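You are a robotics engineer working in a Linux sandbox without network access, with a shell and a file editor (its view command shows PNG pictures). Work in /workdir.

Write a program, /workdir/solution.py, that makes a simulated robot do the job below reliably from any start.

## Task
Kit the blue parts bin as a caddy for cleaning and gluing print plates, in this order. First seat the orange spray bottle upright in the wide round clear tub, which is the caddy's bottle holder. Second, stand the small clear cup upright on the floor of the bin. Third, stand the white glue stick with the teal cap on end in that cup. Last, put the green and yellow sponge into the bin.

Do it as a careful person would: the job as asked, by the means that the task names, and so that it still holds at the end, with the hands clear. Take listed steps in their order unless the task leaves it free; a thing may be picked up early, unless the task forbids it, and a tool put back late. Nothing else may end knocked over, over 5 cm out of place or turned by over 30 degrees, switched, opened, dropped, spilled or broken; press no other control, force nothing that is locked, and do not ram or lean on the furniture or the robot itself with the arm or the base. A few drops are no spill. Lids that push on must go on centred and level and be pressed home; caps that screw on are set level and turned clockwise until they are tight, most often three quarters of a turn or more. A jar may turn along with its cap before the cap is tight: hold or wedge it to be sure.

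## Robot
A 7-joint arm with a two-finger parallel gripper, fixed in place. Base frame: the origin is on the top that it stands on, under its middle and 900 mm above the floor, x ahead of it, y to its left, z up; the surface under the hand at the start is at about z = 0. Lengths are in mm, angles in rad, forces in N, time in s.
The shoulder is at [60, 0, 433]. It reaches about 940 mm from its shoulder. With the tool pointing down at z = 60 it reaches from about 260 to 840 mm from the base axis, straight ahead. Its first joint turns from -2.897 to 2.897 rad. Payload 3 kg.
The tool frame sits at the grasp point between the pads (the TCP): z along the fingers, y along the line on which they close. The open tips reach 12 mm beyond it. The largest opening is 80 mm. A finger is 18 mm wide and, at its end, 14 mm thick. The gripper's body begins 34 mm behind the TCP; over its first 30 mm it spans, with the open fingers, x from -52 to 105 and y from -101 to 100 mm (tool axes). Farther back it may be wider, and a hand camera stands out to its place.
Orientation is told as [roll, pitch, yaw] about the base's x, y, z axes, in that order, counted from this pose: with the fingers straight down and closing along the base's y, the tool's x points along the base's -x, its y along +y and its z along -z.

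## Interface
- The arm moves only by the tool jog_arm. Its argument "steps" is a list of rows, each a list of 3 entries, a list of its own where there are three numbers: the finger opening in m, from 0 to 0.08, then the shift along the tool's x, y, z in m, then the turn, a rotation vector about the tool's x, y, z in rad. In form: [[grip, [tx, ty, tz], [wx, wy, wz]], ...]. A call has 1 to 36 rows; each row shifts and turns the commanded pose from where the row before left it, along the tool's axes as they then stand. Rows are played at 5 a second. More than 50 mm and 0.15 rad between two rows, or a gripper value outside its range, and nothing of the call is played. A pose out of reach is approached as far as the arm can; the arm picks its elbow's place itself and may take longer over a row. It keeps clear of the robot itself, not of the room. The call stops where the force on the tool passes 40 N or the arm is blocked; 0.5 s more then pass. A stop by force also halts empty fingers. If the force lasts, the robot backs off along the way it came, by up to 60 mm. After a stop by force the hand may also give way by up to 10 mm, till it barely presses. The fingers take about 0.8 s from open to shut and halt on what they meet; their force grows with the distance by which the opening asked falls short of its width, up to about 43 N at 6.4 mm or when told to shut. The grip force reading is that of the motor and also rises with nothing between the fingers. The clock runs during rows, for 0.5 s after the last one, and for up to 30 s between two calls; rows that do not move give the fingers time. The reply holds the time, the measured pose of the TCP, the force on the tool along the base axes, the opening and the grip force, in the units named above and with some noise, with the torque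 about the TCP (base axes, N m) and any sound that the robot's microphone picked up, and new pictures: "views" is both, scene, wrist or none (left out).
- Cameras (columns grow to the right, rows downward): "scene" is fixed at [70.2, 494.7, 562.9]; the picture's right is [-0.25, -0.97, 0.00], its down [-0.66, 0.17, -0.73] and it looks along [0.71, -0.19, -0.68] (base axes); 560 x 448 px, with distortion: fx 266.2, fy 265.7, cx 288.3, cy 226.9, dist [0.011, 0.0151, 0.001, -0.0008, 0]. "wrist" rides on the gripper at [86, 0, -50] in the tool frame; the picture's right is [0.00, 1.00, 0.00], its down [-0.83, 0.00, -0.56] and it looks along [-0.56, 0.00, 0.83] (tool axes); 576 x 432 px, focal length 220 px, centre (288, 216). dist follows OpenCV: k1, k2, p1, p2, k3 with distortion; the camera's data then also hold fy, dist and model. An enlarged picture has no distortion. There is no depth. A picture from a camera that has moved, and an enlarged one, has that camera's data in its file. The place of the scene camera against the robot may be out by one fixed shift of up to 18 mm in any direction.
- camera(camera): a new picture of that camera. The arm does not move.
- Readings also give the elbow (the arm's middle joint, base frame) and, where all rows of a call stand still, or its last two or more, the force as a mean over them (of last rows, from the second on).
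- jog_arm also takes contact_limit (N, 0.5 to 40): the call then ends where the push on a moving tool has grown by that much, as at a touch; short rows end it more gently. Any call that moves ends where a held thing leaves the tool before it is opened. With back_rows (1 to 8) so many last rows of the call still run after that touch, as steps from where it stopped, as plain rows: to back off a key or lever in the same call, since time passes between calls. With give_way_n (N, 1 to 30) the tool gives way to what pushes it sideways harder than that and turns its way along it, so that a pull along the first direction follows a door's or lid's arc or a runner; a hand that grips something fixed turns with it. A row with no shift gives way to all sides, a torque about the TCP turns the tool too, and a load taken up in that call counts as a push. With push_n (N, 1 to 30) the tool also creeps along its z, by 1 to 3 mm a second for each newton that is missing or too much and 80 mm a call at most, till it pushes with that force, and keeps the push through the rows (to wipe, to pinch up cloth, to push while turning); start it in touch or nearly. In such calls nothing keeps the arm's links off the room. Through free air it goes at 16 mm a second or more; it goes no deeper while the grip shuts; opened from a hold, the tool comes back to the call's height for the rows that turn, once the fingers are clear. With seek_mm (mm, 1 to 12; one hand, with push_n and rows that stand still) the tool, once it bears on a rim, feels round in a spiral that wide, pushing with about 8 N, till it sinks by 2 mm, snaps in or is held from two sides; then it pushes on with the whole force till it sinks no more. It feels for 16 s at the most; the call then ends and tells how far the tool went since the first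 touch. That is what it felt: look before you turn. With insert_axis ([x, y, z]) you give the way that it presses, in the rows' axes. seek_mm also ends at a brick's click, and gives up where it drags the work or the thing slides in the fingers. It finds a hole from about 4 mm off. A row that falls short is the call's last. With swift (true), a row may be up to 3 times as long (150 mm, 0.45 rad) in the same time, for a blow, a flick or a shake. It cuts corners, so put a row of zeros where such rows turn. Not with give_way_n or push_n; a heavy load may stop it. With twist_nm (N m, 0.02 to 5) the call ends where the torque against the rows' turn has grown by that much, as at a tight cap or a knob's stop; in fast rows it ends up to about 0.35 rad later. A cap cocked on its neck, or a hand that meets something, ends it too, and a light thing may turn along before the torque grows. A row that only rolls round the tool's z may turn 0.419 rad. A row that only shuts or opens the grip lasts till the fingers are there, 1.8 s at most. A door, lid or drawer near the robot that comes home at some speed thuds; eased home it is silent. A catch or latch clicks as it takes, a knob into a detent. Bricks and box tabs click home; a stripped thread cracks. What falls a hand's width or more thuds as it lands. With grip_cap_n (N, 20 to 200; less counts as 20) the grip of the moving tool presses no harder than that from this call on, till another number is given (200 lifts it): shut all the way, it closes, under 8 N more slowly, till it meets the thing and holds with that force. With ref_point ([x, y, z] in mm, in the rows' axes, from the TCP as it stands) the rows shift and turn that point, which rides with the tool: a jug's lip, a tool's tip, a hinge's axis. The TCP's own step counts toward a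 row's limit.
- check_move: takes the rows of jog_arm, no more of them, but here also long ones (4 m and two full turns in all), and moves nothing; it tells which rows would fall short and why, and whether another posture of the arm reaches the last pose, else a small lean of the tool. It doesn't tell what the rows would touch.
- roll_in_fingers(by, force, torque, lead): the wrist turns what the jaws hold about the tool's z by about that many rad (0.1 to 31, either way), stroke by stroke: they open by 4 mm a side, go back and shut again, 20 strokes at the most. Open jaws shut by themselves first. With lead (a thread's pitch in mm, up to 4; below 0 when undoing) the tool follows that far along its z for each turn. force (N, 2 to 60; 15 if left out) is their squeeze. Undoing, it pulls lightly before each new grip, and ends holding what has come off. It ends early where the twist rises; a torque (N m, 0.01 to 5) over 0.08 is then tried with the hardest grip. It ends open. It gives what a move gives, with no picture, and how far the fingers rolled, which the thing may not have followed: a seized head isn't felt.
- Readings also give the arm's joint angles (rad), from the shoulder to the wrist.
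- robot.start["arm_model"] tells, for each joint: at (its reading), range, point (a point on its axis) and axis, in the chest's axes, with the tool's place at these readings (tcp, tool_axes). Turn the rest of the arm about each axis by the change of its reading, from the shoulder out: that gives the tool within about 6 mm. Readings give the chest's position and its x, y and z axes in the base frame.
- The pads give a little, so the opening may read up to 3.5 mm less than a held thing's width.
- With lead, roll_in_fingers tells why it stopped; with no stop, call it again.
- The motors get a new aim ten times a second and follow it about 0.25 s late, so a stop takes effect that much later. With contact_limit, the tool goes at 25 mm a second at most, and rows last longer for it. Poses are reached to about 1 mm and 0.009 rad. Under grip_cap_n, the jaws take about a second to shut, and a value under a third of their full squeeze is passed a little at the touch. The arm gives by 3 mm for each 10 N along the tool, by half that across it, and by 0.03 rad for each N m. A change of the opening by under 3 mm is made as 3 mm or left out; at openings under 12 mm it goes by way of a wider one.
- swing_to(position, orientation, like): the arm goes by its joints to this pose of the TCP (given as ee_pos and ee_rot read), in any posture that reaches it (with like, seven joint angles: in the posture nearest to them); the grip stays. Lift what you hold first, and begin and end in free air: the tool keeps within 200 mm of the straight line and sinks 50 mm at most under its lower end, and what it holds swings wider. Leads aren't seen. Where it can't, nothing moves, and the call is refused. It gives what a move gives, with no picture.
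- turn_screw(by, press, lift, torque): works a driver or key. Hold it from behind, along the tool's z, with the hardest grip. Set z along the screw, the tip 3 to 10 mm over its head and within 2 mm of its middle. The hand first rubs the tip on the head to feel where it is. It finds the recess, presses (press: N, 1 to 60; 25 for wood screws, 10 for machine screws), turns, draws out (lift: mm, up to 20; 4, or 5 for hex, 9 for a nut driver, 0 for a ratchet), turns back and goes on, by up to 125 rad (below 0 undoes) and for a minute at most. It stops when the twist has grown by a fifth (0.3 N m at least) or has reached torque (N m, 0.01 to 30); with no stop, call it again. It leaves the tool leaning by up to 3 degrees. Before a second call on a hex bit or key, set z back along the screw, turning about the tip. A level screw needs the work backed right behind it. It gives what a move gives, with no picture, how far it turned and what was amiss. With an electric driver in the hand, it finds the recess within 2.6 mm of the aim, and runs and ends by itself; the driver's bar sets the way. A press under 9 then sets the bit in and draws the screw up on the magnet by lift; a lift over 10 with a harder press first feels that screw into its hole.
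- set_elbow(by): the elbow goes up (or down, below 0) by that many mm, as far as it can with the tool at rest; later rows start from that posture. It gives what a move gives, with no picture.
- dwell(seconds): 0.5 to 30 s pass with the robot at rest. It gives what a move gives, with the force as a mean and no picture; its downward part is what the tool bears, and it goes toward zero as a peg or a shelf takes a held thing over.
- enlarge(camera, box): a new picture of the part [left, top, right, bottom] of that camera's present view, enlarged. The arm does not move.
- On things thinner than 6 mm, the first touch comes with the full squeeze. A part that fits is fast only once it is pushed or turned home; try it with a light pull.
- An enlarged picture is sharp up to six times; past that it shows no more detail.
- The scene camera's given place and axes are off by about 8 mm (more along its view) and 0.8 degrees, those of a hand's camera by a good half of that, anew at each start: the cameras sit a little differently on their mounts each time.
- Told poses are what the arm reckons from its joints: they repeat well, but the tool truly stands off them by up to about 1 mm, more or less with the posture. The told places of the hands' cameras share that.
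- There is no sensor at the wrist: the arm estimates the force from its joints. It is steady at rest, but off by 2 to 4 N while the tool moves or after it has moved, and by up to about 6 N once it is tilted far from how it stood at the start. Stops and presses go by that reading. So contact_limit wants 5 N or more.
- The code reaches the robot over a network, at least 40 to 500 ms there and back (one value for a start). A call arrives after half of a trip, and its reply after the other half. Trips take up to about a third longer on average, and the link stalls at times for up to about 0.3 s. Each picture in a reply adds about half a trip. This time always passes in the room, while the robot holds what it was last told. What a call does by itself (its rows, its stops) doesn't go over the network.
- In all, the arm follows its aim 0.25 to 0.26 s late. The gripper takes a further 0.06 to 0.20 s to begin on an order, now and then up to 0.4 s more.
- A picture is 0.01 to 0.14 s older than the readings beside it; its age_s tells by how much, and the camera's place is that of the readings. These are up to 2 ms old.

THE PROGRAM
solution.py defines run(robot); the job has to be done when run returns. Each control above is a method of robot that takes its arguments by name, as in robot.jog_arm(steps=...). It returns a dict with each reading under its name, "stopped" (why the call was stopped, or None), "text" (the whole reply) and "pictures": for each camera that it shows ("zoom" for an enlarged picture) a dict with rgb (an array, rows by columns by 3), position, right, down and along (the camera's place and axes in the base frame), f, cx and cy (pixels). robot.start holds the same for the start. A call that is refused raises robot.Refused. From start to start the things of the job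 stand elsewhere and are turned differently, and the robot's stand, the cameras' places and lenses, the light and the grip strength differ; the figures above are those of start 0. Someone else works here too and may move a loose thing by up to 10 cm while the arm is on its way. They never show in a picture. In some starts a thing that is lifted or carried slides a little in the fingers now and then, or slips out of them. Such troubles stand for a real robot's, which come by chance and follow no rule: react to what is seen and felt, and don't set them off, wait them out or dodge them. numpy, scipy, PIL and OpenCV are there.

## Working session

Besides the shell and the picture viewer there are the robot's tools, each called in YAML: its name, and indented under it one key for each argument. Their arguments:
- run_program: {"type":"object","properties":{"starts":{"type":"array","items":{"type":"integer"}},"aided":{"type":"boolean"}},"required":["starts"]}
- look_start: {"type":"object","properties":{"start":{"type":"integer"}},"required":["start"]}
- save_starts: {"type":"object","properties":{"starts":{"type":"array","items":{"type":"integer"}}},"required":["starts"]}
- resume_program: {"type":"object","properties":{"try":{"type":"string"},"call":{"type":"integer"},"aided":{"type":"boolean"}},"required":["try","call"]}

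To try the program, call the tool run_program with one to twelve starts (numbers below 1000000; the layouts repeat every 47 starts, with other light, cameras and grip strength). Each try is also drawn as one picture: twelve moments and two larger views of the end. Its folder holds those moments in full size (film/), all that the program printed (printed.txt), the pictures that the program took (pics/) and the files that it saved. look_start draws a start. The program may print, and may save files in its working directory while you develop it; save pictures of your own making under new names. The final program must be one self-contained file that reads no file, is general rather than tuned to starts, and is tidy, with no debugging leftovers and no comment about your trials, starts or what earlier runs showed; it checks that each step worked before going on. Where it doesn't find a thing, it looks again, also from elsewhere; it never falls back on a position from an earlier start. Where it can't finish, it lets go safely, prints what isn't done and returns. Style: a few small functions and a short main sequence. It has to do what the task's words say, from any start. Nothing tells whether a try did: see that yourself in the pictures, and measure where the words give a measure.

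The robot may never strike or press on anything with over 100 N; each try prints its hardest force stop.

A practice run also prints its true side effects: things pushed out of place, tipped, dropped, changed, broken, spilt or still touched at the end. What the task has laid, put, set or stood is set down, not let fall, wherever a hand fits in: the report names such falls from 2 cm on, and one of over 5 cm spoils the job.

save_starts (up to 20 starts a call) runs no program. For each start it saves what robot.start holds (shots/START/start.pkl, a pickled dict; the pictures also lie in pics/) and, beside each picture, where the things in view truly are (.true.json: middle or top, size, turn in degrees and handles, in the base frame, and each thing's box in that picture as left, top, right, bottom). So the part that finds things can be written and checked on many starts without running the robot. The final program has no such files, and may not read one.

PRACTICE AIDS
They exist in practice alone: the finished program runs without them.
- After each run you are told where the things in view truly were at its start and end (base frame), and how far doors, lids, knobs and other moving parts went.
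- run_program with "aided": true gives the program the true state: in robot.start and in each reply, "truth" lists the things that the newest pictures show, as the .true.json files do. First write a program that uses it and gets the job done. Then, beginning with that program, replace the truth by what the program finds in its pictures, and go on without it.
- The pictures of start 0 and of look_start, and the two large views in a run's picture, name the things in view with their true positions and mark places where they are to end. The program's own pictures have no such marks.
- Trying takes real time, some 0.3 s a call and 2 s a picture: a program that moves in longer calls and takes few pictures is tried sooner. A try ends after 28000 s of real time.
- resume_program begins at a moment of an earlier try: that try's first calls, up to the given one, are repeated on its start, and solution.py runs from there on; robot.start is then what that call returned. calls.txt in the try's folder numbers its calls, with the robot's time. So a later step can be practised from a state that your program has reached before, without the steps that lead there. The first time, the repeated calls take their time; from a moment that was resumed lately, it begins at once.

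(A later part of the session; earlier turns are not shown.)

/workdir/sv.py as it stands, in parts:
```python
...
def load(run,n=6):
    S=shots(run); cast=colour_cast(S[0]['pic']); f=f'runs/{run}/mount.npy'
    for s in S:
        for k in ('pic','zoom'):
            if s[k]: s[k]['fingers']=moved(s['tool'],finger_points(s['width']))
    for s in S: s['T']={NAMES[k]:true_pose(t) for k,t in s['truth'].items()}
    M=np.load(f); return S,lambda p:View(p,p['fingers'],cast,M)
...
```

View /tmp/z1049.png

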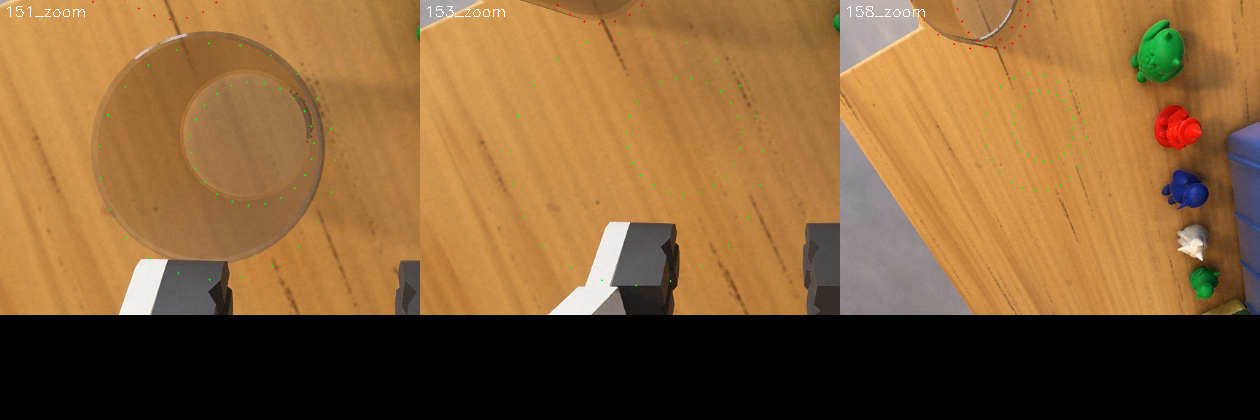

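run_program:
  starts: [1055,1056,1057,1059,1060,1061,1063,1064,1065]

```text
start 1055: the program ran to its end; ended at 611 s after 254 calls; force stops 0; side effects: none; picture: runs/049_start1055/film.png
truly, at the start (base frame, mm): alcohol spray bottle middle [765.0, -52.0, 112.0], turned 31.0 degrees; sample tub middle [700.0, -300.0, 45.0], turned 180.0 degrees; rinsing cup middle [921.0, -35.0, 43.0], turned 69.0 degrees; sample bin top [750.0, -300.0, 4.0], turned -90.0 degrees; glue stick middle [297.0, -130.0, 49.0], turned 89.0 degrees; sponge middle [590.0, -200.0, 16.0]; parts bin middle [750.0, -300.0, 63.0], turned -90.0 degrees; small spray bottle trigger middle [738.0, -68.0, 180.0], turned to -0.0 degrees (shut 0.0, open 20.0); sanding block middle [480.0, -220.0, 15.0], turned -92.0 degrees; chick figurine middle [680.0, -172.0, 20.0], turned -150.0 degrees; plastic scraper middle [412.0, -225.0, 6.0], turned 180.0 degrees; fox figurine middle [729.0, -168.0, 25.0], turned 170.0 degrees
truly, at the end (base frame, mm): alcohol spray bottle middle [689.0, -305.0, 120.0], turned 60.0 degrees; sample tub middle [700.0, -300.0, 45.0], turned 180.0 degrees; rinsing cup middle [816.0, -271.0, 47.0], turned -111.0 degrees; sample bin top [750.0, -300.0, 4.0], turned -90.0 degrees; glue stick middle [812.0, -272.0, 57.0], turned -8.0 degrees; sponge middle [793.0, -328.0, 52.0]; parts bin middle [750.0, -300.0, 63.0], turned -90.0 degrees; small spray bottle trigger middle [674.0, -331.0, 188.0], turned to -0.0 degrees (shut 0.0, open 20.0); penguin figurine middle [789.0, -169.0, 27.0], turned -160.0 degrees; fox figurine middle [729.0, -168.0, 25.0], turned 170.0 degrees; gnome figurine middle [845.0, -172.0, 37.0], turned 165.0 degrees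; chick figurine middle [680.0, -172.0, 20.0], turned -150.0 degrees; owl figurine middle [899.0, -168.0, 30.0], turned -170.0 degrees; printed box lid middle [550.0, -330.0, 11.0], turned 180.0 degrees; print offcut middle [596.0, -426.0, 9.0], turned 180.0 degrees; scrap tin middle [590.0, -445.0, 30.0], turned 180.0 degrees
truly, parts that move: small spray bottle trigger turns from 0 (shut) to 20 (open) degrees: -0 at the start, -0 to -0 on the way, -0 at the end; kitchen scale tare button slides from 0 (shut) to 2 (open) mm: -0 at the start, -0 to -0 on the way, -0 at the end; green gear turns from 0 (shut) to 360 (open) degrees: -0 at the start, -0 to -0 on the way, -0 at the end; green gear turns from 0 (shut) to 360 (open) degrees: -0 at the start, -0 to -0 on the way, -0 at the end; green planet carrier turns from 0 (shut) to 360 (open) degrees: 0 at the start, 0 to 0 on the way, 0 at the end; green sun gear turns from 0 (shut) to 360 (open) degrees: 0 at the start, 0 to 0 on the way, 0 at the end

start 1056: the program ran to its end; ended at 550 s after 226 calls; force stops 0; side effects: none; picture: runs/049_start1056/film.png
truly, at the start (base frame, mm): alcohol spray bottle middle [486.0, 391.0, 112.0], turned 42.0 degrees; sample tub middle [636.0, 212.0, 45.0], turned -135.0 degrees; rinsing cup middle [430.0, 277.0, 43.0], turned -51.0 degrees; sample bin top [672.0, 248.0, 4.0], turned -45.0 degrees; glue stick middle [271.0, 331.0, 49.0], turned -8.0 degrees; sponge middle [327.0, 194.0, 16.0]; parts bin middle [672.0, 248.0, 63.0], turned -45.0 degrees; small spray bottle trigger middle [464.0, 371.0, 180.0], turned to -0.0 degrees (shut 0.0, open 20.0); sanding block middle [424.0, 113.0, 15.0], turned -47.0 degrees; printed box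 lid middle [552.0, 85.0, 11.0], turned -135.0 degrees; chick figurine middle [532.0, 289.0, 20.0], turned -105.0 degrees; plastic scraper middle [380.0, 62.0, 6.0], turned -135.0 degrees; squirrel figurine middle [470.0, -23.0, 28.0], turned 175.0 degrees; fox figurine middle [563.0, 327.0, 25.0], turned -145.0 degrees; scrap tin middle [661.0, 32.0, 30.0], turned -135.0 degrees; print offcut middle [661.0, 32.0, 9.0], turned -129.0 degrees
truly, at the end (base frame, mm): alcohol spray bottle middle [629.0, 217.0, 120.0], turned -60.0 degrees; sample tub middle [636.0, 212.0, 45.0], turned -135.0 degrees; rinsing cup middle [701.0, 317.0, 47.0], turned -47.0 degrees; sample bin top [672.0, 248.0, 4.0], turned -45.0 degrees; glue stick middle [700.0, 318.0, 57.0], turned -46.0 degrees; sponge middle [721.0, 260.0, 52.0]; parts bin middle [672.0, 248.0, 63.0], turned -45.0 degrees; small spray bottle trigger middle [613.0, 243.0, 188.0], turned to -0.0 degrees (shut 0.0, open 20.0); penguin figurine middle [606.0, 368.0, 27.0], turned -115.0 degrees; gnome figurine middle [648.0, 405.0, 37.0], turned -150.0 degrees; fox figurine middle [563.0, 327.0, 25.0], turned -145.0 degrees; chick figurine middle [532.0, 289.0, 20.0], turned -105.0 degrees; owl figurine middle [684.0, 446.0, 30.0], turned -125.0 degrees; printed box lid middle [552.0, 85.0, 11.0], turned -135.0 degrees; scrap tin middle [661.0, 32.0, 30.0], turned -135.0 degrees; print offcut middle [670.0, 14.0, 9.0], turned -123.0 degrees
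truly, parts that move: small spray bottle trigger turns from 0 (shut) to 20 (open) degrees: -0 at the start, -0 to -0 on the way, -0 at the end; kitchen scale tare button slides from 0 (shut) to 2 (open) mm: -0 at the start, -0 to -0 on the way, -0 at the end

start 1057: the program ran to its end; ended at 587 s after 255 calls; force stops 0; side effects: none; picture: runs/049_start1057/film.png
truly, at the start (base frame, mm): alcohol spray bottle middle [277.0, 322.0, 112.0], turned 29.0 degrees; sample tub middle [672.0, 248.0, 45.0], turned -135.0 degrees; rinsing cup middle [601.0, 617.0, 43.0], turned 161.0 degrees; sample bin top [707.0, 283.0, 4.0], turned -45.0 degrees; glue stick middle [305.0, 421.0, 49.0], turned 59.0 degrees; sponge middle [431.0, 299.0, 16.0]; parts bin middle [707.0, 283.0, 63.0], turned -45.0 degrees; squirrel figurine middle [505.0, 13.0, 28.0], turned 175.0 degrees; sanding block middle [460.0, 149.0, 15.0], turned -47.0 degrees; plastic scraper middle [415.0, 97.0, 6.0], turned -135.0 degrees; small spray bottle trigger middle [251.0, 307.0, 180.0], turned to -0.0 degrees (shut 0.0, open 20.0); kitchen scale middle [364.0, -25.0, 9.0], turned -135.0 degrees; printed box lid middle [587.0, 120.0, 11.0], turned -135.0 degrees; kitchen scale tare button middle [264.0, -3.0, 19.0], slid to -0.0 (shut 0.0, open 2.0); filament spool middle [775.0, -68.0, 563.0], turned -135.0 degrees; scrap tin middle [696.0, 67.0, 30.0], turned -135.0 degrees
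truly, at the end (base frame, mm): alcohol spray bottle middle [665.0, 249.0, 120.0], turned -60.0 degrees; sample tub middle [672.0, 248.0, 45.0], turned -135.0 degrees; rinsing cup middle [736.0, 349.0, 47.0], turned 142.0 degrees; sample bin top [707.0, 283.0, 4.0], turned -45.0 degrees; glue stick middle [738.0, 347.0, 57.0], turned -15.0 degrees; sponge middle [760.0, 292.0, 52.0]; parts bin middle [707.0, 283.0, 63.0], turned -45.0 degrees; small spray bottle trigger middle [649.0, 276.0, 188.0], turned to -0.0 degrees (shut 0.0, open 20.0); penguin figurine middle [642.0, 403.0, 27.0], turned -115.0 degrees; fox figurine middle [599.0, 362.0, 25.0], turned -145.0 degrees; gnome figurine middle [683.0, 441.0, 37.0], turned -150.0 degrees; chick figurine middle [567.0, 324.0, 20.0], turned -105.0 degrees; owl figurine middle [719.0, 482.0, 30.0], turned -125.0 degrees; printed box lid middle [587.0, 120.0, 11.0], turned -135.0 degrees; scrap tin middle [696.0, 67.0, 30.0], turned -135.0 degrees; print offcut middle [706.0, 50.0, 9.0], turned -123.0 degrees
truly, parts that move: small spray bottle trigger turns from 0 (shut) to 20 (open) degrees: -0 at the start, -0 to -0 on the way, -0 at the end; kitchen scale tare button slides from 0 (shut) to 2 (open) mm: -0 at the start, -0 to -0 on the way, -0 at the end

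start 1059: the program ran to its end; ended at 551 s after 226 calls; force stops 0; side effects: none; picture: runs/049_start1059/film.png
truly, at the start (base frame, mm): alcohol spray bottle middle [497.0, 404.0, 112.0], turned 109.0 degrees; sample tub middle [636.0, 212.0, 45.0], turned -135.0 degrees; rinsing cup middle [629.0, 534.0, 43.0], turned -112.0 degrees; sample bin top [672.0, 248.0, 4.0], turned -45.0 degrees; glue stick middle [275.0, 199.0, 49.0], turned 19.0 degrees; sponge middle [433.0, 249.0, 16.0]; parts bin middle [672.0, 248.0, 63.0], turned -45.0 degrees; filament spool middle [740.0, -103.0, 563.0], turned -135.0 degrees; squirrel figurine middle [470.0, -23.0, 28.0], turned 175.0 degrees; sanding block middle [424.0, 113.0, 15.0], turned -47.0 degrees; plastic scraper middle [380.0, 62.0, 6.0], turned -135.0 degrees; kitchen scale middle [329.0, -60.0, 9.0], turned -135.0 degrees; printed box lid middle [552.0, 85.0, 11.0], turned -135.0 degrees; small spray bottle trigger middle [507.0, 375.0, 180.0], turned to -0.0 degrees (shut 0.0, open 20.0)
truly, at the end (base frame, mm): alcohol spray bottle middle [635.0, 204.0, 120.0], turned 105.0 degrees; sample tub middle [636.0, 212.0, 45.0], turned -135.0 degrees; rinsing cup middle [700.0, 317.0, 47.0], turned -119.0 degrees; sample bin top [672.0, 248.0, 4.0], turned -45.0 degrees; glue stick middle [701.0, 317.0, 57.0], turned 18.0 degrees; sponge middle [723.0, 260.0, 52.0]; parts bin middle [672.0, 248.0, 63.0], turned -45.0 degrees; small spray bottle trigger middle [643.0, 174.0, 188.0], turned to -0.0 degrees (shut 0.0, open 20.0); penguin figurine middle [606.0, 368.0, 27.0], turned -115.0 degrees; gnome figurine middle [648.0, 405.0, 37.0], turned -150.0 degrees; fox figurine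 middle [563.0, 327.0, 25.0], turned -145.0 degrees; chick figurine middle [532.0, 289.0, 20.0], turned -105.0 degrees; owl figurine middle [684.0, 446.0, 30.0], turned -125.0 degrees; printed box lid middle [552.0, 85.0, 11.0], turned -135.0 degrees; scrap tin middle [661.0, 32.0, 30.0], turned -135.0 degrees; sanding block middle [424.0, 113.0, 15.0], turned -47.0 degrees
truly, parts that move: small spray bottle trigger turns from 0 (shut) to 20 (open) degrees: -0 at the start, -0 to -0 on the way, -0 at the end; kitchen scale tare button slides from 0 (shut) to 2 (open) mm: -0 at the start, -0 to -0 on the way, -0 at the end

start 1060: the program ran to its end; ended at 483 s after 223 calls; force stops 0; side effects: none; picture: runs/049_start1060/film.png
truly, at the start (base frame, mm): alcohol spray bottle middle [403.0, 313.0, 112.0], turned -20.0 degrees; sample tub middle [636.0, 212.0, 45.0], turned -135.0 degrees; rinsing cup middle [629.0, 592.0, 43.0], turned -136.0 degrees; glue stick middle [335.0, 224.0, 49.0], turned -14.0 degrees; sponge middle [488.0, 205.0, 16.0]; parts bin middle [672.0, 248.0, 63.0], turned -45.0 degrees; small spray bottle trigger middle [375.0, 323.0, 180.0], turned to -0.0 degrees (shut 0.0, open 20.0); chick figurine middle [532.0, 289.0, 20.0], turned -105.0 degrees; fox figurine middle [563.0, 327.0, 25.0], turned -145.0 degrees; sanding block middle [424.0, 113.0, 15.0], turned -47.0 degrees; penguin figurine middle [606.0, 368.0, 27.0], turned -115.0 degrees
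truly, at the end (base frame, mm): alcohol spray bottle middle [627.0, 214.0, 120.0], turned -60.0 degrees; sample tub middle [636.0, 212.0, 45.0], turned -135.0 degrees; rinsing cup middle [698.0, 315.0, 47.0], turned -118.0 degrees; sample bin top [672.0, 248.0, 4.0], turned -45.0 degrees; glue stick middle [697.0, 313.0, 57.0], turned -21.0 degrees; sponge middle [721.0, 258.0, 52.0]; parts bin middle [672.0, 248.0, 63.0], turned -45.0 degrees; small spray bottle trigger middle [611.0, 241.0, 188.0], turned to -0.0 degrees (shut 0.0, open 20.0); penguin figurine middle [606.0, 368.0, 27.0], turned -115.0 degrees; fox figurine middle [563.0, 327.0, 25.0], turned -145.0 degrees; gnome figurine middle [648.0, 405.0, 37.0], turned -150.0 degrees; chick figurine middle [532.0, 289.0, 20.0], turned -105.0 degrees; owl figurine middle [684.0, 446.0, 30.0], turned -125.0 degrees; printed box lid middle [552.0, 85.0, 11.0], turned -135.0 degrees; scrap tin middle [661.0, 32.0, 30.0], turned -135.0 degrees; sanding block middle [424.0, 113.0, 15.0], turned -47.0 degrees
truly, parts that move: small spray bottle trigger turns from 0 (shut) to 20 (open) degrees: -0 at the start, -0 to -0 on the way, -0 at the end; kitchen scale tare button slides from 0 (shut) to 2 (open) mm: -0 at the start, -0 to -0 on the way, -0 at the end

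start 1061: the program ran to its end; ended at 691 s after 279 calls; force stops 0; side effects: none; picture: runs/049_start1061/film.png
truly, at the start (base frame, mm): alcohol spray bottle middle [313.0, 329.0, 112.0], turned 62.0 degrees; sample tub middle [778.0, 354.0, 45.0], turned -135.0 degrees; rinsing cup middle [515.0, 388.0, 43.0], turned 51.0 degrees; glue stick middle [321.0, 229.0, 49.0], turned 122.0 degrees; sponge middle [629.0, 347.0, 16.0]; parts bin middle [813.0, 389.0, 63.0], turned -45.0 degrees; small spray bottle trigger middle [298.0, 302.0, 180.0], turned to -0.0 degrees (shut 0.0, open 20.0); kitchen scale tare button middle [371.0, 103.0, 19.0], slid to -0.0 (shut 0.0, open 2.0); cracked print middle [314.0, 58.0, 17.0], turned -120.0 degrees
truly, at the end (base frame, mm): alcohol spray bottle middle [808.0, 383.0, 120.0], turned -165.0 degrees; sample tub middle [802.0, 378.0, 45.0], turned -122.0 degrees; rinsing cup middle [703.0, 330.0, 47.0], turned 66.0 degrees; glue stick middle [705.0, 332.0, 57.0], turned 25.0 degrees; sponge middle [756.0, 293.0, 52.0]; parts bin middle [776.0, 363.0, 63.0], turned -45.0 degrees; small spray bottle trigger middle [838.0, 391.0, 188.0], turned to -0.0 degrees (shut 0.0, open 20.0); fox figurine middle [705.0, 468.0, 25.0], turned -145.0 degrees; chick figurine middle [673.0, 430.0, 20.0], turned -105.0 degrees; penguin figurine middle [748.0, 509.0, 27.0], turned -115.0 degrees; gnome figurine middle [789.0, 547.0, 37.0], turned -150.0 degrees; printed box lid middle [683.0, 216.0, 11.0], turned -135.0 degrees; owl figurine middle [825.0, 588.0, 30.0], turned -125.0 degrees; scrap tin middle [803.0, 173.0, 30.0], turned -135.0 degrees; sanding block middle [566.0, 255.0, 15.0], turned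 -47.0 degrees; print offcut middle [812.0, 156.0, 9.0], turned -123.0 degrees
truly, parts that move: small spray bottle trigger turns from 0 (shut) to 20 (open) degrees: -0 at the start, -0 to -0 on the way, -0 at the end; kitchen scale tare button slides from 0 (shut) to 2 (open) mm: -0 at the start, -0 to -0 on the way, -0 at the end; green gear turns from 0 (shut) to 360 (open) degrees: -0 at the start, -0 to -0 on the way, -0 at the end; green gear turns from 0 (shut) to 360 (open) degrees: -0 at the start, -0 to -0 on the way, -0 at the end; green sun gear turns from 0 (shut) to 360 (open) degrees: 0 at the start, 0 to 0 on the way, 0 at the end; green gear turns from 0 (shut) to 360 (open) degrees: -0 at the start, -0 to -0 on the way, -0 at the end; green gear turns from 0 (shut) to 360 (open) degrees: -0 at the start, -0 to -0 on the way, -0 at the end; dryer heat dial turns from -45 (shut) to 45 (open) degrees: -45 at the start, -45 to -45 on the way, -45 at the end

start 1063: the program ran to its end; ended at 641 s after 278 calls; force stops 0; side effects: none; picture: runs/049_start1063/film.png
truly, at the start (base frame, mm): alcohol spray bottle middle [479.0, 422.0, 112.0], turned 141.0 degrees; sample tub middle [778.0, 354.0, 45.0], turned -135.0 degrees; rinsing cup middle [501.0, 537.0, 43.0], turned -35.0 degrees; glue stick middle [260.0, 236.0, 49.0], turned -97.0 degrees; sponge middle [600.0, 353.0, 16.0]; parts bin middle [813.0, 389.0, 63.0], turned -45.0 degrees
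truly, at the end (base frame, mm): alcohol spray bottle middle [807.0, 388.0, 120.0], turned -166.0 degrees; sample tub middle [805.0, 381.0, 45.0], turned -126.0 degrees; rinsing cup middle [703.0, 333.0, 47.0], turned -49.0 degrees; glue stick middle [705.0, 335.0, 57.0], turned -172.0 degrees; sponge middle [751.0, 301.0, 52.0]; parts bin middle [777.0, 364.0, 63.0], turned -45.0 degrees; small spray bottle trigger middle [837.0, 395.0, 188.0], turned to -0.0 degrees (shut 0.0, open 20.0); chick figurine middle [673.0, 430.0, 20.0], turned -105.0 degrees; fox figurine middle [705.0, 468.0, 25.0], turned -145.0 degrees; penguin figurine middle [748.0, 509.0, 27.0], turned -115.0 degrees; printed box lid middle [683.0, 217.0, 11.0], turned -135.0 degrees; scrap tin middle [803.0, 173.0, 30.0], turned -135.0 degrees; print offcut middle [793.0, 191.0, 9.0], turned -135.0 degrees; gnome figurine middle [790.0, 547.0, 37.0], turned -150.0 degrees; print offcut middle [803.0, 173.0, 9.0], turned -129.0 degrees; print offcut middle [812.0, 156.0, 9.0], turned -123.0 degrees
truly, parts that move: small spray bottle trigger turns from 0 (shut) to 20 (open) degrees: -0 at the start, -0 to -0 on the way, -0 at the end; kitchen scale tare button slides from 0 (shut) to 2 (open) mm: -0 at the start, -0 to -0 on the way, -0 at the end; green sun gear turns from 0 (shut) to 360 (open) degrees: 0 at the start, 0 to 0 on the way, 0 at the end; green gear turns from 0 (shut) to 360 (open) degrees: -0 at the start, -0 to -0 on the way, -0 at the end; green gear turns from 0 (shut) to 360 (open) degrees: -0 at the start, -0 to -0 on the way, -0 at the end; green gear turns from 0 (shut) to 360 (open) degrees: -0 at the start, -0 to -0 on the way, -0 at the end; green gear turns from 0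 (shut) to 360 (open) degrees: -0 at the start, -0 to -0 on the way, -0 at the end; dryer heat dial turns from -45 (shut) to 45 (open) degrees: -45 at the start, -45 to -45 on the way, -45 at the end

start 1064: the program ran to its end; ended at 713 s after 322 calls; force stops 0; side effects: bead cup was dropped, not set down; rinsing cup was let fall 20 cm into its place; picture: runs/049_start1064/film.png
truly, at the start (base frame, mm): alcohol spray bottle middle [597.0, 698.0, 112.0], turned 178.0 degrees; sample tub middle [778.0, 354.0, 45.0], turned -135.0 degrees; rinsing cup middle [462.0, 434.0, 43.0], turned 27.0 degrees; sample bin top [813.0, 389.0, 4.0], turned -45.0 degrees; glue stick middle [282.0, 158.0, 49.0], turned 139.0 degrees; sponge middle [595.0, 393.0, 16.0]; parts bin middle [813.0, 389.0, 63.0], turned -45.0 degrees; plastic scraper middle [521.0, 203.0, 6.0], turned -135.0 degrees; kitchen scale middle [470.0, 81.0, 9.0], turned -135.0 degrees; squirrel figurine middle [611.0, 119.0, 28.0], turned 175.0 degrees; sanding block middle [566.0, 255.0, 15.0], turned -47.0 degrees; kitchen scale tare button middle [371.0, 103.0, 19.0], slid to -0.0 (shut 0.0, open 2.0); printed box lid middle [693.0, 226.0, 11.0], turned -135.0 degrees; cracked print middle [370.0, 2.0, 14.0], turned -155.0 degrees; cracked print middle [314.0, 58.0, 17.0], turned -120.0 degrees; toy sailboat middle [425.0, -51.0, 24.0], turned -125.0 degrees
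truly, at the end (base frame, mm): alcohol spray bottle middle [805.0, 385.0, 120.0], turned -175.0 degrees; sample tub middle [801.0, 377.0, 45.0], turned -125.0 degrees; rinsing cup middle [701.0, 327.0, 47.0], turned 94.0 degrees; glue stick middle [693.0, 327.0, 58.0], turned -113.0 degrees; sponge middle [754.0, 295.0, 52.0]; parts bin middle [775.0, 363.0, 63.0], turned -45.0 degrees; small spray bottle trigger middle [835.0, 388.0, 188.0], turned to -0.0 degrees (shut 0.0, open 20.0); fox figurine middle [705.0, 468.0, 25.0], turned -145.0 degrees; chick figurine middle [673.0, 430.0, 20.0], turned -105.0 degrees; penguin figurine middle [748.0, 509.0, 27.0], turned -115.0 degrees; gnome figurine middle [789.0, 547.0, 37.0], turned -150.0 degrees; printed box lid middle [682.0, 216.0, 11.0], turned -135.0 degrees; owl figurine middle [825.0, 588.0, 30.0], turned -125.0 degrees; scrap tin middle [803.0, 173.0, 30.0], turned -135.0 degrees; sanding block middle [566.0, 255.0, 15.0], turned -47.0 degrees; print offcut middle [812.0, 156.0, 9.0], turned -123.0 degrees
truly, parts that move: kitchen scale tare button slides from 0 (shut) to 2 (open) mm: -0 at the start, -0 to -0 on the way, -0 at the end; green gear turns from 0 (shut) to 360 (open) degrees: -0 at the start, -0 to -0 on the way, -0 at the end; green gear turns from 0 (shut) to 360 (open) degrees: -0 at the start, -0 to -0 on the way, -0 at the end; green sun gear turns from 0 (shut) to 360 (open) degrees: 0 at the start, 0 to 0 on the way, 0 at the end; green gear turns from 0 (shut) to 360 (open) degrees: -0 at the start, -0 to -0 on the way, -0 at the end; small spray bottle trigger turns from 0 (shut) to 20 (open) degrees: -0 at the start, -0 to -0 on the way, -0 at the end; green gear turns from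 0 (shut) to 360 (open) degrees: -0 at the start, -0 to -0 on the way, -0 at the end; green planet carrier turns from 0 (shut) to 360 (open) degrees: 0 at the start, 0 to 0 on the way, 0 at the end

start 1065: the program ran to its end; ended at 502 s after 228 calls; force stops 0; side effects: none; picture: runs/049_start1065/film.png
truly, at the start (base frame, mm): alcohol spray bottle middle [290.0, 399.0, 112.0], turned -122.0 degrees; sample tub middle [636.0, 212.0, 45.0], turned -135.0 degrees; rinsing cup middle [382.0, 324.0, 43.0], turned 90.0 degrees; sample bin top [672.0, 248.0, 4.0], turned -45.0 degrees; glue stick middle [236.0, 315.0, 49.0], turned 49.0 degrees; sponge middle [488.0, 205.0, 16.0]; parts bin middle [672.0, 248.0, 63.0], turned -45.0 degrees; small spray bottle trigger middle [307.0, 425.0, 180.0], turned to -0.0 degrees (shut 0.0, open 20.0)
truly, at the end (base frame, mm): alcohol spray bottle middle [637.0, 199.0, 120.0], turned 120.0 degrees; sample tub middle [636.0, 212.0, 45.0], turned -135.0 degrees; rinsing cup middle [697.0, 313.0, 47.0], turned 75.0 degrees; sample bin top [672.0, 248.0, 4.0], turned -45.0 degrees; glue stick middle [698.0, 308.0, 57.0], turned -23.0 degrees; sponge middle [724.0, 256.0, 52.0]; parts bin middle [672.0, 248.0, 63.0], turned -45.0 degrees; small spray bottle trigger middle [652.0, 172.0, 188.0], turned to -0.0 degrees (shut 0.0, open 20.0); penguin figurine middle [606.0, 368.0, 27.0], turned -115.0 degrees; fox figurine middle [563.0, 327.0, 25.0], turned -145.0 degrees; gnome figurine middle [648.0, 405.0, 37.0], turned -150.0 degrees; chick figurine middle [532.0, 289.0, 20.0], turned -105.0 degrees; owl figurine middle [684.0, 446.0, 30.0], turned -125.0 degrees; printed box lid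 middle [552.0, 85.0, 11.0], turned -135.0 degrees; scrap tin middle [661.0, 32.0, 30.0], turned -135.0 degrees; sanding block middle [424.0, 113.0, 15.0], turned -47.0 degrees
truly, parts that move: small spray bottle trigger turns from 0 (shut) to 20 (open) degrees: -0 at the start, -0 to -0 on the way, -0 at the end; kitchen scale tare button slides from 0 (shut) to 2 (open) mm: -0 at the start, -0 to -0 on the way, -0 at the end
```

```bash
cd /workdir
cat runs/049_start1064/printed.txt; sed -n 118,260p runs/049_start1064/calls.txt | cut -c1-60 | paste - - - ; python - <<'EOF'
import json,glob,numpy as np
for f in sorted(glob.glob('/workdir/runs/049_start1064/pics/*.json')):
    j=json.load(open(f)); n=f.split('/')[-1][:-5]
    if int(n[:3])>130: print(n,np.round(j['position']),np.round(j['along'],2), {k:v for k,v in j.items() if k in('time','age_s')})
EOF
```

```text
118 282.9 s jog_arm	119 284.4 s jog_arm	120 285.4 s jog_arm
121 285.6 s camera	122 287.7 s jog_arm	123 287.9 s camera
124 295.2 s jog_arm	125 296.1 s set_elbow	126 298.8 s jog_arm
127 299.9 s set_elbow	128 300.8 s jog_arm	129 304.5 s jog_arm
130 305.8 s jog_arm	131 306.8 s jog_arm	132 308.6 s jog_arm
133 315.7 s jog_arm	134 318.0 s jog_arm	135 318.9 s set_elbow
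136 319.8 s jog_arm	137 319.9 s enlarge	138 327.1 s jog_arm
139 328.1 s set_elbow	140 328.9 s jog_arm	141 329.9 s set_elbow
142 330.7 s jog_arm	143 330.8 s enlarge	144 338.0 s jog_arm
145 339.0 s set_elbow	146 339.8 s jog_arm	147 340.8 s set_elbow
148 341.6 s jog_arm	149 341.8 s enlarge	150 349.8 s jog_arm
151 350.7 s set_elbow	152 354.2 s jog_arm	153 355.1 s set_elbow
154 356.0 s jog_arm	155 356.1 s enlarge	156 357.6 s jog_arm
157 357.7 s enlarge	158 358.8 s jog_arm	159 361.3 s jog_arm
160 362.7 s jog_arm	161 363.8 s jog_arm	162 363.9 s camera
163 365.9 s jog_arm	164 366.1 s camera	165 373.3 s jog_arm
166 375.3 s jog_arm	167 380.8 s jog_arm	168 384.4 s jog_arm
169 389.5 s jog_arm	170 390.9 s jog_arm	171 392.2 s jog_arm
172 393.2 s jog_arm	173 395.1 s jog_arm	174 397.5 s jog_arm
175 398.6 s jog_arm	176 398.8 s enlarge	177 406.0 s jog_arm
178 407.1 s set_elbow	179 408.0 s jog_arm	180 408.9 s set_elbow
181 409.8 s jog_arm	182 409.9 s enlarge	183 417.1 s jog_arm
184 418.3 s set_elbow	185 419.2 s jog_arm	186 419.4 s enlarge
187 426.3 s jog_arm	188 427.7 s jog_arm	189 427.9 s enlarge
190 429.3 s jog_arm	191 429.5 s enlarge	192 430.5 s jog_arm
193 432.9 s jog_arm	194 434.5 s jog_arm	195 435.6 s jog_arm
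196 435.7 s camera	197 437.5 s jog_arm	198 437.7 s camera
199 442.9 s jog_arm	200 448.0 s jog_arm	201 450.8 s jog_arm
202 452.1 s jog_arm	203 453.2 s jog_arm	204 455.0 s jog_arm
205 461.1 s jog_arm	206 462.0 s set_elbow	207 462.9 s jog_arm
208 463.0 s enlarge	209 470.2 s jog_arm	210 471.1 s jog_arm
211 471.2 s enlarge	212 478.4 s jog_arm	213 479.4 s set_elbow
214 480.6 s jog_arm	215 480.7 s enlarge	216 492.3 s jog_arm
217 493.1 s jog_arm	218 494.1 s set_elbow	219 495.5 s jog_arm
220 495.7 s enlarge	221 497.1 s jog_arm	222 497.3 s enlarge
223 498.3 s jog_arm	224 500.7 s jog_arm	225 502.4 s jog_arm
226 503.5 s jog_arm	227 503.6 s camera	228 505.2 s jog_arm
229 505.4 s camera	230 512.6 s jog_arm	231 513.8 s set_elbow
232 515.9 s jog_arm	233 516.8 s set_elbow	234 522.1 s jog_arm
235 524.6 s jog_arm	236 525.8 s jog_arm	237 526.9 s jog_arm
238 528.7 s jog_arm	239 535.8 s jog_arm	240 537.0 s set_elbow
241 538.1 s jog_arm	242 539.0 s set_elbow	243 540.1 s jog_arm
244 540.2 s enlarge	245 547.4 s jog_arm	246 548.7 s jog_arm
247 549.5 s jog_arm	248 549.7 s enlarge	249 556.9 s jog_arm
250 557.8 s set_elbow	251 558.7 s jog_arm	252 558.8 s enlarge
253 568.4 s jog_arm	254 569.3 s set_elbow	255 571.2 s jog_arm
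256 571.3 s enlarge	257 572.8 s jog_arm	258 572.9 s enlarge
259 573.9 s jog_arm	260 576.4 s jog_arm	
133_zoom [614. 669. 350.] [-0.45 -0.34 -0.83] {'age_s': 0.024}
137_zoom [523. 702. 375.] [ 0.43 -0.01 -0.9 ] {'age_s': 0.029}
139_zoom [523. 704. 327.] [ 0.43 -0.02 -0.9 ] {'age_s': 0.056}
145_wrist [560. 701. 304.] [ 0.44 -0.02 -0.9 ] {'age_s': 0.028}
147_wrist [561. 701. 346.] [ 0.43 -0.02 -0.9 ] {'age_s': 0.039}
163_zoom [227. 422. 349.] [ 0.52 -0.21 -0.83] {'age_s': 0.05}
169_zoom [361. 248. 350.] [-0.07  0.56 -0.82] {'age_s': 0.026}
176_zoom [444. 450. 350.] [-0.45 -0.34 -0.83] {'age_s': 0.046}
183_zoom [312. 323. 375.] [ 0.15  0.24 -0.96] {'age_s': 0.024}
185_zoom [313. 319. 324.] [ 0.13  0.25 -0.96] {'age_s': 0.051}
190_wrist [313. 321. 279.] [ 0.14  0.24 -0.96] {'age_s': 0.026}
192_wrist [313. 321. 321.] [ 0.14  0.24 -0.96] {'age_s': 0.034}
206_zoom [853. 370. 348.] [-0.55 -0.12 -0.83] {'age_s': 0.04}
212_zoom [735. 246. 350.] [ 0.17  0.53 -0.83] {'age_s': 0.045}
217_zoom [690. 459. 350.] [ 0.37 -0.42 -0.83] {'age_s': 0.024}
220_zoom [410. 359. 220.] [ 0.46  0.32 -0.83] {'age_s': 0.053}
222_zoom [413. 357. 171.] [ 0.45  0.33 -0.83] {'age_s': 0.036}
227_wrist [416. 355. 128.] [ 0.44  0.36 -0.82] {'age_s': 0.028}
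229_wrist [416. 355. 158.] [ 0.44  0.35 -0.82] {'age_s': 0.037}
240_zoom [690. 459. 351.] [ 0.38 -0.41 -0.83] {'age_s': 0.038}
244_zoom [737. 244. 350.] [ 0.17  0.53 -0.83] {'age_s': 0.039}
248_zoom [854. 369. 351.] [-0.55 -0.11 -0.83] {'age_s': 0.034}
254_zoom [274.  94. 239.] [ 0.14  0.47 -0.87] {'age_s': 0.037}
256_zoom [258.  81. 190.] [ 0.14  0.47 -0.87] {'age_s': 0.054}
261_wrist [252.  83. 145.] [ 0.18  0.45 -0.87] {'age_s': 0.055}
263_wrist [251.  83. 171.] [ 0.18  0.45 -0.87] {'age_s': 0.042}
279_zoom [854. 369. 350.] [-0.55 -0.12 -0.82] {'age_s': 0.055}
283_zoom [735. 244. 351.] [ 0.17  0.53 -0.83] {'age_s': 0.04}
288_zoom [691. 458. 351.] [ 0.37 -0.41 -0.83] {'age_s': 0.053}
292_zoom [490. 445. 169.] [ 0.5  -0.24 -0.83] {'age_s': 0.05}
294_zoom [487. 446. 117.] [ 0.51 -0.25 -0.83] {'age_s': 0.024}
300_wrist [488. 446.  74.] [ 0.5  -0.25 -0.83] {'age_s': 0.045}
302_wrist [488. 446. 100.] [ 0.5  -0.25 -0.83] {'age_s': 0.041}
316_zoom [325. 411. 350.] [ 0.48 -0.3  -0.82] {'age_s': 0.026}
321_zoom [427. 217. 351.] [ 0.02  0.56 -0.83] {'age_s': 0.042}
325_zoom [544. 400. 350.] [-0.5  -0.26 -0.83] {'age_s': 0.046}
332_zoom [368. 326. 239.] [ 0.47  0.14 -0.87] {'age_s': 0.031}
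334_zoom [369. 326. 189.] [ 0.47  0.13 -0.87] {'age_s': 0.048}
339_wrist [371. 326. 145.] [ 0.46  0.14 -0.88] {'age_s': 0.032}
341_wrist [370. 326. 171.] [ 0.46  0.14 -0.88] {'age_s': 0.032}
353_zoom [854. 370. 350.] [-0.55 -0.12 -0.83] {'age_s': 0.042}
358_zoom [735. 246. 350.] [ 0.17  0.53 -0.83] {'age_s': 0.025}
362_zoom [690. 458. 350.] [ 0.38 -0.42 -0.83] {'age_s': 0.048}
```

View /workdir/runs/049_start1064/film.png

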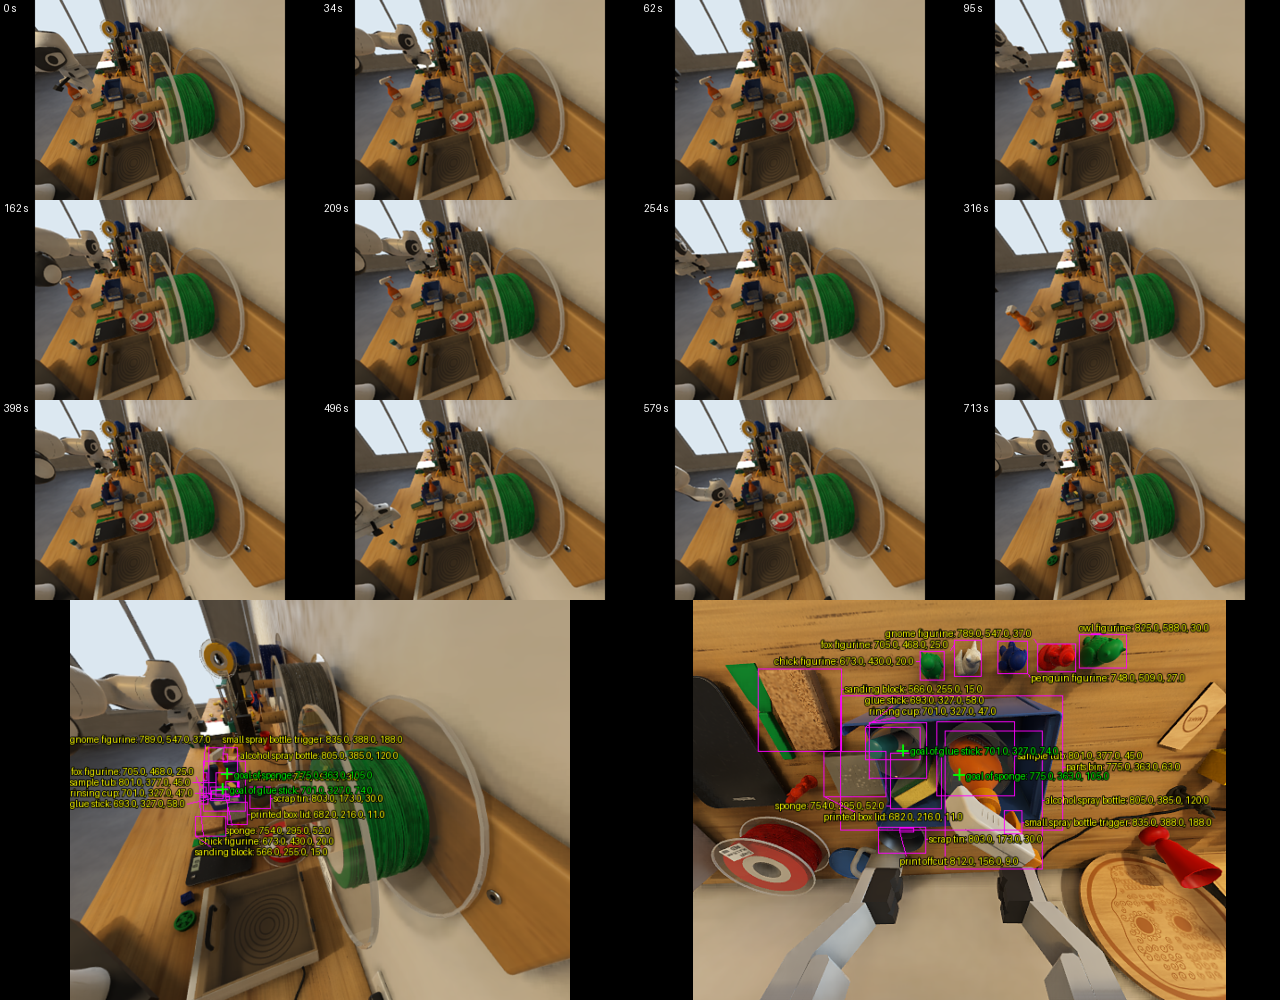

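```bash
cd /workdir && cat > solution.py <<'EOF'
def run(robot):
    print(robot.start["text"][:900])
    r = robot.camera(camera="wrist")
    print([(t.get("name"), t.get("middle")) for t in r.get("truth", []) if "cup" in str(t.get("name"))])
    print({k: r[k] for k in ("ee_pos", "width", "finger_force")})
EOF
```

```text
(no output)
```

resume_program:
  try: "049_start1064"
  call: 199
  aided: true

```text
start 1064: the program crashed; ended at 443 s after 1 calls; force stops 0; side effects: bead cup is still touched; picture: runs/050_start1064/film.png
truly, at the start (base frame, mm): alcohol spray bottle middle [597.0, 698.0, 112.0], turned 178.0 degrees; sample tub middle [778.0, 354.0, 45.0], turned -135.0 degrees; rinsing cup middle [462.0, 434.0, 43.0], turned 27.0 degrees; sample bin top [813.0, 389.0, 4.0], turned -45.0 degrees; glue stick middle [282.0, 158.0, 49.0], turned 139.0 degrees; sponge middle [595.0, 393.0, 16.0]; parts bin middle [813.0, 389.0, 63.0], turned -45.0 degrees; plastic scraper middle [521.0, 203.0, 6.0], turned -135.0 degrees; kitchen scale middle [470.0, 81.0, 9.0], turned -135.0 degrees; squirrel figurine middle [611.0, 119.0, 28.0], turned 175.0 degrees; sanding block middle [566.0, 255.0, 15.0], turned -47.0 degrees; kitchen scale tare button middle [371.0, 103.0, 19.0], slid to -0.0 (shut 0.0, open 2.0); printed box lid middle [693.0, 226.0, 11.0], turned -135.0 degrees; cracked print middle [370.0, 2.0, 14.0], turned -155.0 degrees; cracked print middle [314.0, 58.0, 17.0], turned -120.0 degrees; toy sailboat middle [425.0, -51.0, 24.0], turned -125.0 degrees
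truly, at the end (base frame, mm): alcohol spray bottle middle [806.0, 386.0, 120.0], turned -165.0 degrees; sample tub middle [803.0, 376.0, 45.0], turned -125.0 degrees; rinsing cup middle [702.0, 331.0, 198.0], turned 18.0 degrees; sample bin top [775.0, 363.0, 4.0], turned -45.0 degrees; glue stick middle [282.0, 158.0, 49.0], turned 139.0 degrees; sponge middle [595.0, 393.0, 16.0]; parts bin middle [775.0, 363.0, 63.0], turned -45.0 degrees; small spray bottle trigger middle [835.0, 394.0, 188.0], turned to -0.0 degrees (shut 0.0, open 20.0); printed box lid middle [682.0, 216.0, 11.0], turned -135.0 degrees; chick figurine middle [673.0, 430.0, 20.0], turned -105.0 degrees; scrap tin middle [803.0, 173.0, 30.0], turned -135.0 degrees; sanding block middle [566.0, 255.0, 15.0], turned -47.0 degrees; fox figurine middle [705.0, 468.0, 25.0], turned -145.0 degrees; print offcut middle [803.0, 173.0, 9.0], turned -129.0 degrees; print offcut middle [812.0, 156.0, 9.0], turned -123.0 degrees; penguin figurine middle [748.0, 509.0, 27.0], turned -115.0 degrees
truly, parts that move: kitchen scale tare button slides from 0 (shut) to 2 (open) mm: -0 at the start, -0 to -0 on the way, -0 at the end; green gear turns from 0 (shut) to 360 (open) degrees: -0 at the start, -0 to -0 on the way, -0 at the end; green gear turns from 0 (shut) to 360 (open) degrees: -0 at the start, -0 to -0 on the way, -0 at the end; green sun gear turns from 0 (shut) to 360 (open) degrees: 0 at the start, 0 to 0 on the way, 0 at the end; green gear turns from 0 (shut) to 360 (open) degrees: -0 at the start, -0 to -0 on the way, -0 at the end; green gear turns from 0 (shut) to 360 (open) degrees: -0 at the start, -0 to -0 on the way, -0 at the end; small spray bottle trigger turns from 0 (shut)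 to 20 (open) degrees: -0 at the start, -0 to -0 on the way, -0 at the end
time: 442.9
ee_pos: [717.8, 304.6, 234.0]
ee_rot: [0.0, -0.005, 0.523]
force: [0.2, -0.4, -2.2]
ft_torque: [-0.14, 0.12, -0.1]
width: 4.8
finger_force: 20.6
joint angles: [0.546, 0.771, -0.145, 1.445, 0.127, 0.93, -0.157]
elbow: [304.1, 135.0, 602.8]
joints allow a turn about the tool's z of: [2.443, -3.84]
chest position: [-0.0, -0.1, 433.0]
chest axes: [[1.0, 0.0, 0.0], [0.0, 1.0, 0.0], [0.0, 0.0, 1.0]]
[('rinsing cup', None)]
Traceback (most recent call last):
  File "solution.py", line 5, in run
    print({k: r[k] for k in ("ee_pos", "width", "finger_force")})
              ~^^^
KeyError: 'ee_pos'
```

```bash
cd /workdir && cat > solution.py <<'EOF'
def run(robot):
    print(robot.start["text"][:700])
    print("stopped:", robot.start["stopped"])
    robot.camera(camera="wrist")
EOF
```

```text
(no output)
```

resume_program:
  try: "049_start1064"
  call: 200

```text
start 1064: the program ran to its end; ended at 448 s after 1 calls; force stops 0; side effects: bead cup is still touched; picture: runs/051_start1064/film.png
truly, at the start (base frame, mm): alcohol spray bottle middle [597.0, 698.0, 112.0], turned 178.0 degrees; sample tub middle [778.0, 354.0, 45.0], turned -135.0 degrees; rinsing cup middle [462.0, 434.0, 43.0], turned 27.0 degrees; sample bin top [813.0, 389.0, 4.0], turned -45.0 degrees; glue stick middle [282.0, 158.0, 49.0], turned 139.0 degrees; sponge middle [595.0, 393.0, 16.0]; parts bin middle [813.0, 389.0, 63.0], turned -45.0 degrees; plastic scraper middle [521.0, 203.0, 6.0], turned -135.0 degrees; kitchen scale middle [470.0, 81.0, 9.0], turned -135.0 degrees; squirrel figurine middle [611.0, 119.0, 28.0], turned 175.0 degrees; sanding block middle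 [566.0, 255.0, 15.0], turned -47.0 degrees; kitchen scale tare button middle [371.0, 103.0, 19.0], slid to -0.0 (shut 0.0, open 2.0); printed box lid middle [693.0, 226.0, 11.0], turned -135.0 degrees; cracked print middle [370.0, 2.0, 14.0], turned -155.0 degrees; cracked print middle [314.0, 58.0, 17.0], turned -120.0 degrees; toy sailboat middle [425.0, -51.0, 24.0], turned -125.0 degrees
truly, at the end (base frame, mm): alcohol spray bottle middle [806.0, 386.0, 120.0], turned -165.0 degrees; sample tub middle [803.0, 376.0, 45.0], turned -125.0 degrees; rinsing cup middle [703.0, 331.0, 88.0], turned 18.0 degrees; sample bin top [775.0, 363.0, 4.0], turned -45.0 degrees; glue stick middle [282.0, 158.0, 49.0], turned 139.0 degrees; sponge middle [595.0, 393.0, 16.0]; parts bin middle [775.0, 363.0, 63.0], turned -45.0 degrees; printed box lid middle [682.0, 216.0, 11.0], turned -135.0 degrees; chick figurine middle [673.0, 430.0, 20.0], turned -105.0 degrees; scrap tin middle [803.0, 173.0, 30.0], turned -135.0 degrees; sanding block middle [566.0, 255.0, 15.0], turned -47.0 degrees; fox figurine middle [705.0, 468.0, 25.0], turned -145.0 degrees; print offcut middle [812.0, 156.0, 9.0], turned -123.0 degrees; squirrel figurine middle [611.0, 119.0, 28.0], turned 175.0 degrees; plastic scraper middle [521.0, 203.0, 6.0], turned -135.0 degrees; plastic mug middle [816.0, 47.0, 55.0], turned 165.0 degrees
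truly, parts that move: kitchen scale tare button slides from 0 (shut) to 2 (open) mm: -0 at the start, -0 to -0 on the way, -0 at the end; small spray bottle trigger turns from 0 (shut) to 20 (open) degrees: -0 at the start, -0 to -0 on the way, -0 at the end
time: 448.0
ee_pos: [718.8, 305.0, 124.6]
ee_rot: [0.0, 0.004, 0.523]
force: [1.5, -0.2, -1.1]
ft_torque: [0.02, 0.3, -0.06]
width: 4.8
finger_force: 20.5
joint angles: [0.524, 0.976, -0.117, 1.379, 0.136, 0.798, -0.159]
elbow: [331.1, 146.0, 541.8]
joints allow a turn about the tool's z of: [2.443, -3.84]
chest position: [-0.0, -0.1, 433.0]
chest axes: [[1.0, 0.0, 0.0], [0.0, 1.0, 0.0], [0.0, 0.0, 1.0]]
stopped: None
```

resume_program:
  try: "049_start1064"
  call: 201

```text
start 1064: the program ran to its end; ended at 451 s after 1 calls; force stops 0; side effects: bead cup is still touched; picture: runs/052_start1064/film.png
truly, at the start (base frame, mm): alcohol spray bottle middle [597.0, 698.0, 112.0], turned 178.0 degrees; sample tub middle [778.0, 354.0, 45.0], turned -135.0 degrees; rinsing cup middle [462.0, 434.0, 43.0], turned 27.0 degrees; sample bin top [813.0, 389.0, 4.0], turned -45.0 degrees; glue stick middle [282.0, 158.0, 49.0], turned 139.0 degrees; sponge middle [595.0, 393.0, 16.0]; parts bin middle [813.0, 389.0, 63.0], turned -45.0 degrees; plastic scraper middle [521.0, 203.0, 6.0], turned -135.0 degrees; kitchen scale middle [470.0, 81.0, 9.0], turned -135.0 degrees; squirrel figurine middle [611.0, 119.0, 28.0], turned 175.0 degrees; sanding block middle [566.0, 255.0, 15.0], turned -47.0 degrees; kitchen scale tare button middle [371.0, 103.0, 19.0], slid to -0.0 (shut 0.0, open 2.0); printed box lid middle [693.0, 226.0, 11.0], turned -135.0 degrees; cracked print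 middle [370.0, 2.0, 14.0], turned -155.0 degrees; cracked print middle [314.0, 58.0, 17.0], turned -120.0 degrees; toy sailboat middle [425.0, -51.0, 24.0], turned -125.0 degrees
truly, at the end (base frame, mm): alcohol spray bottle middle [806.0, 386.0, 120.0], turned -165.0 degrees; sample tub middle [803.0, 376.0, 45.0], turned -125.0 degrees; rinsing cup middle [703.0, 331.0, 57.0], turned 18.0 degrees; sample bin top [775.0, 363.0, 4.0], turned -45.0 degrees; glue stick middle [282.0, 158.0, 49.0], turned 139.0 degrees; sponge middle [595.0, 393.0, 16.0]; parts bin middle [775.0, 363.0, 63.0], turned -45.0 degrees; printed box lid middle [682.0, 216.0, 11.0], turned -135.0 degrees; chick figurine middle [673.0, 430.0, 20.0], turned -105.0 degrees; scrap tin middle [803.0, 173.0, 30.0], turned -135.0 degrees; sanding block middle [566.0, 255.0, 15.0], turned -47.0 degrees; fox figurine middle [705.0, 468.0, 25.0], turned -145.0 degrees; squirrel figurine middle [611.0, 119.0, 28.0], turned 175.0 degrees; plastic scraper middle [521.0, 203.0, 6.0], turned -135.0 degrees; plastic mug middle [816.0, 47.0, 55.0], turned 165.0 degrees; kitchen scale middle [470.0, 81.0, 9.0], turned -135.0 degrees
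truly, parts that move: kitchen scale tare button slides from 0 (shut) to 2 (open) mm: -0 at the start, -0 to -0 on the way, -0 at the end; small spray bottle trigger turns from 0 (shut) to 20 (open) degrees: -0 at the start, -0 to -0 on the way, -0 at the end
time: 450.8
ee_pos: [718.5, 305.0, 93.5]
ee_rot: [0.0, 0.002, 0.523]
force: [1.1, -1.5, -1.7]
ft_torque: [0.19, 0.3, -0.13]
width: 4.6
finger_force: 20.5
joint angles: [0.518, 1.042, -0.11, 1.344, 0.136, 0.764, -0.159]
elbow: [337.1, 148.0, 521.8]
joints allow a turn about the tool's z of: [2.443, -3.84]
chest position: [-0.0, -0.1, 433.0]
chest axes: [[1.0, 0.0, 0.0], [0.0, 1.0, 0.0], [0.0, 0.0, 1.0]]
stopped: None
```

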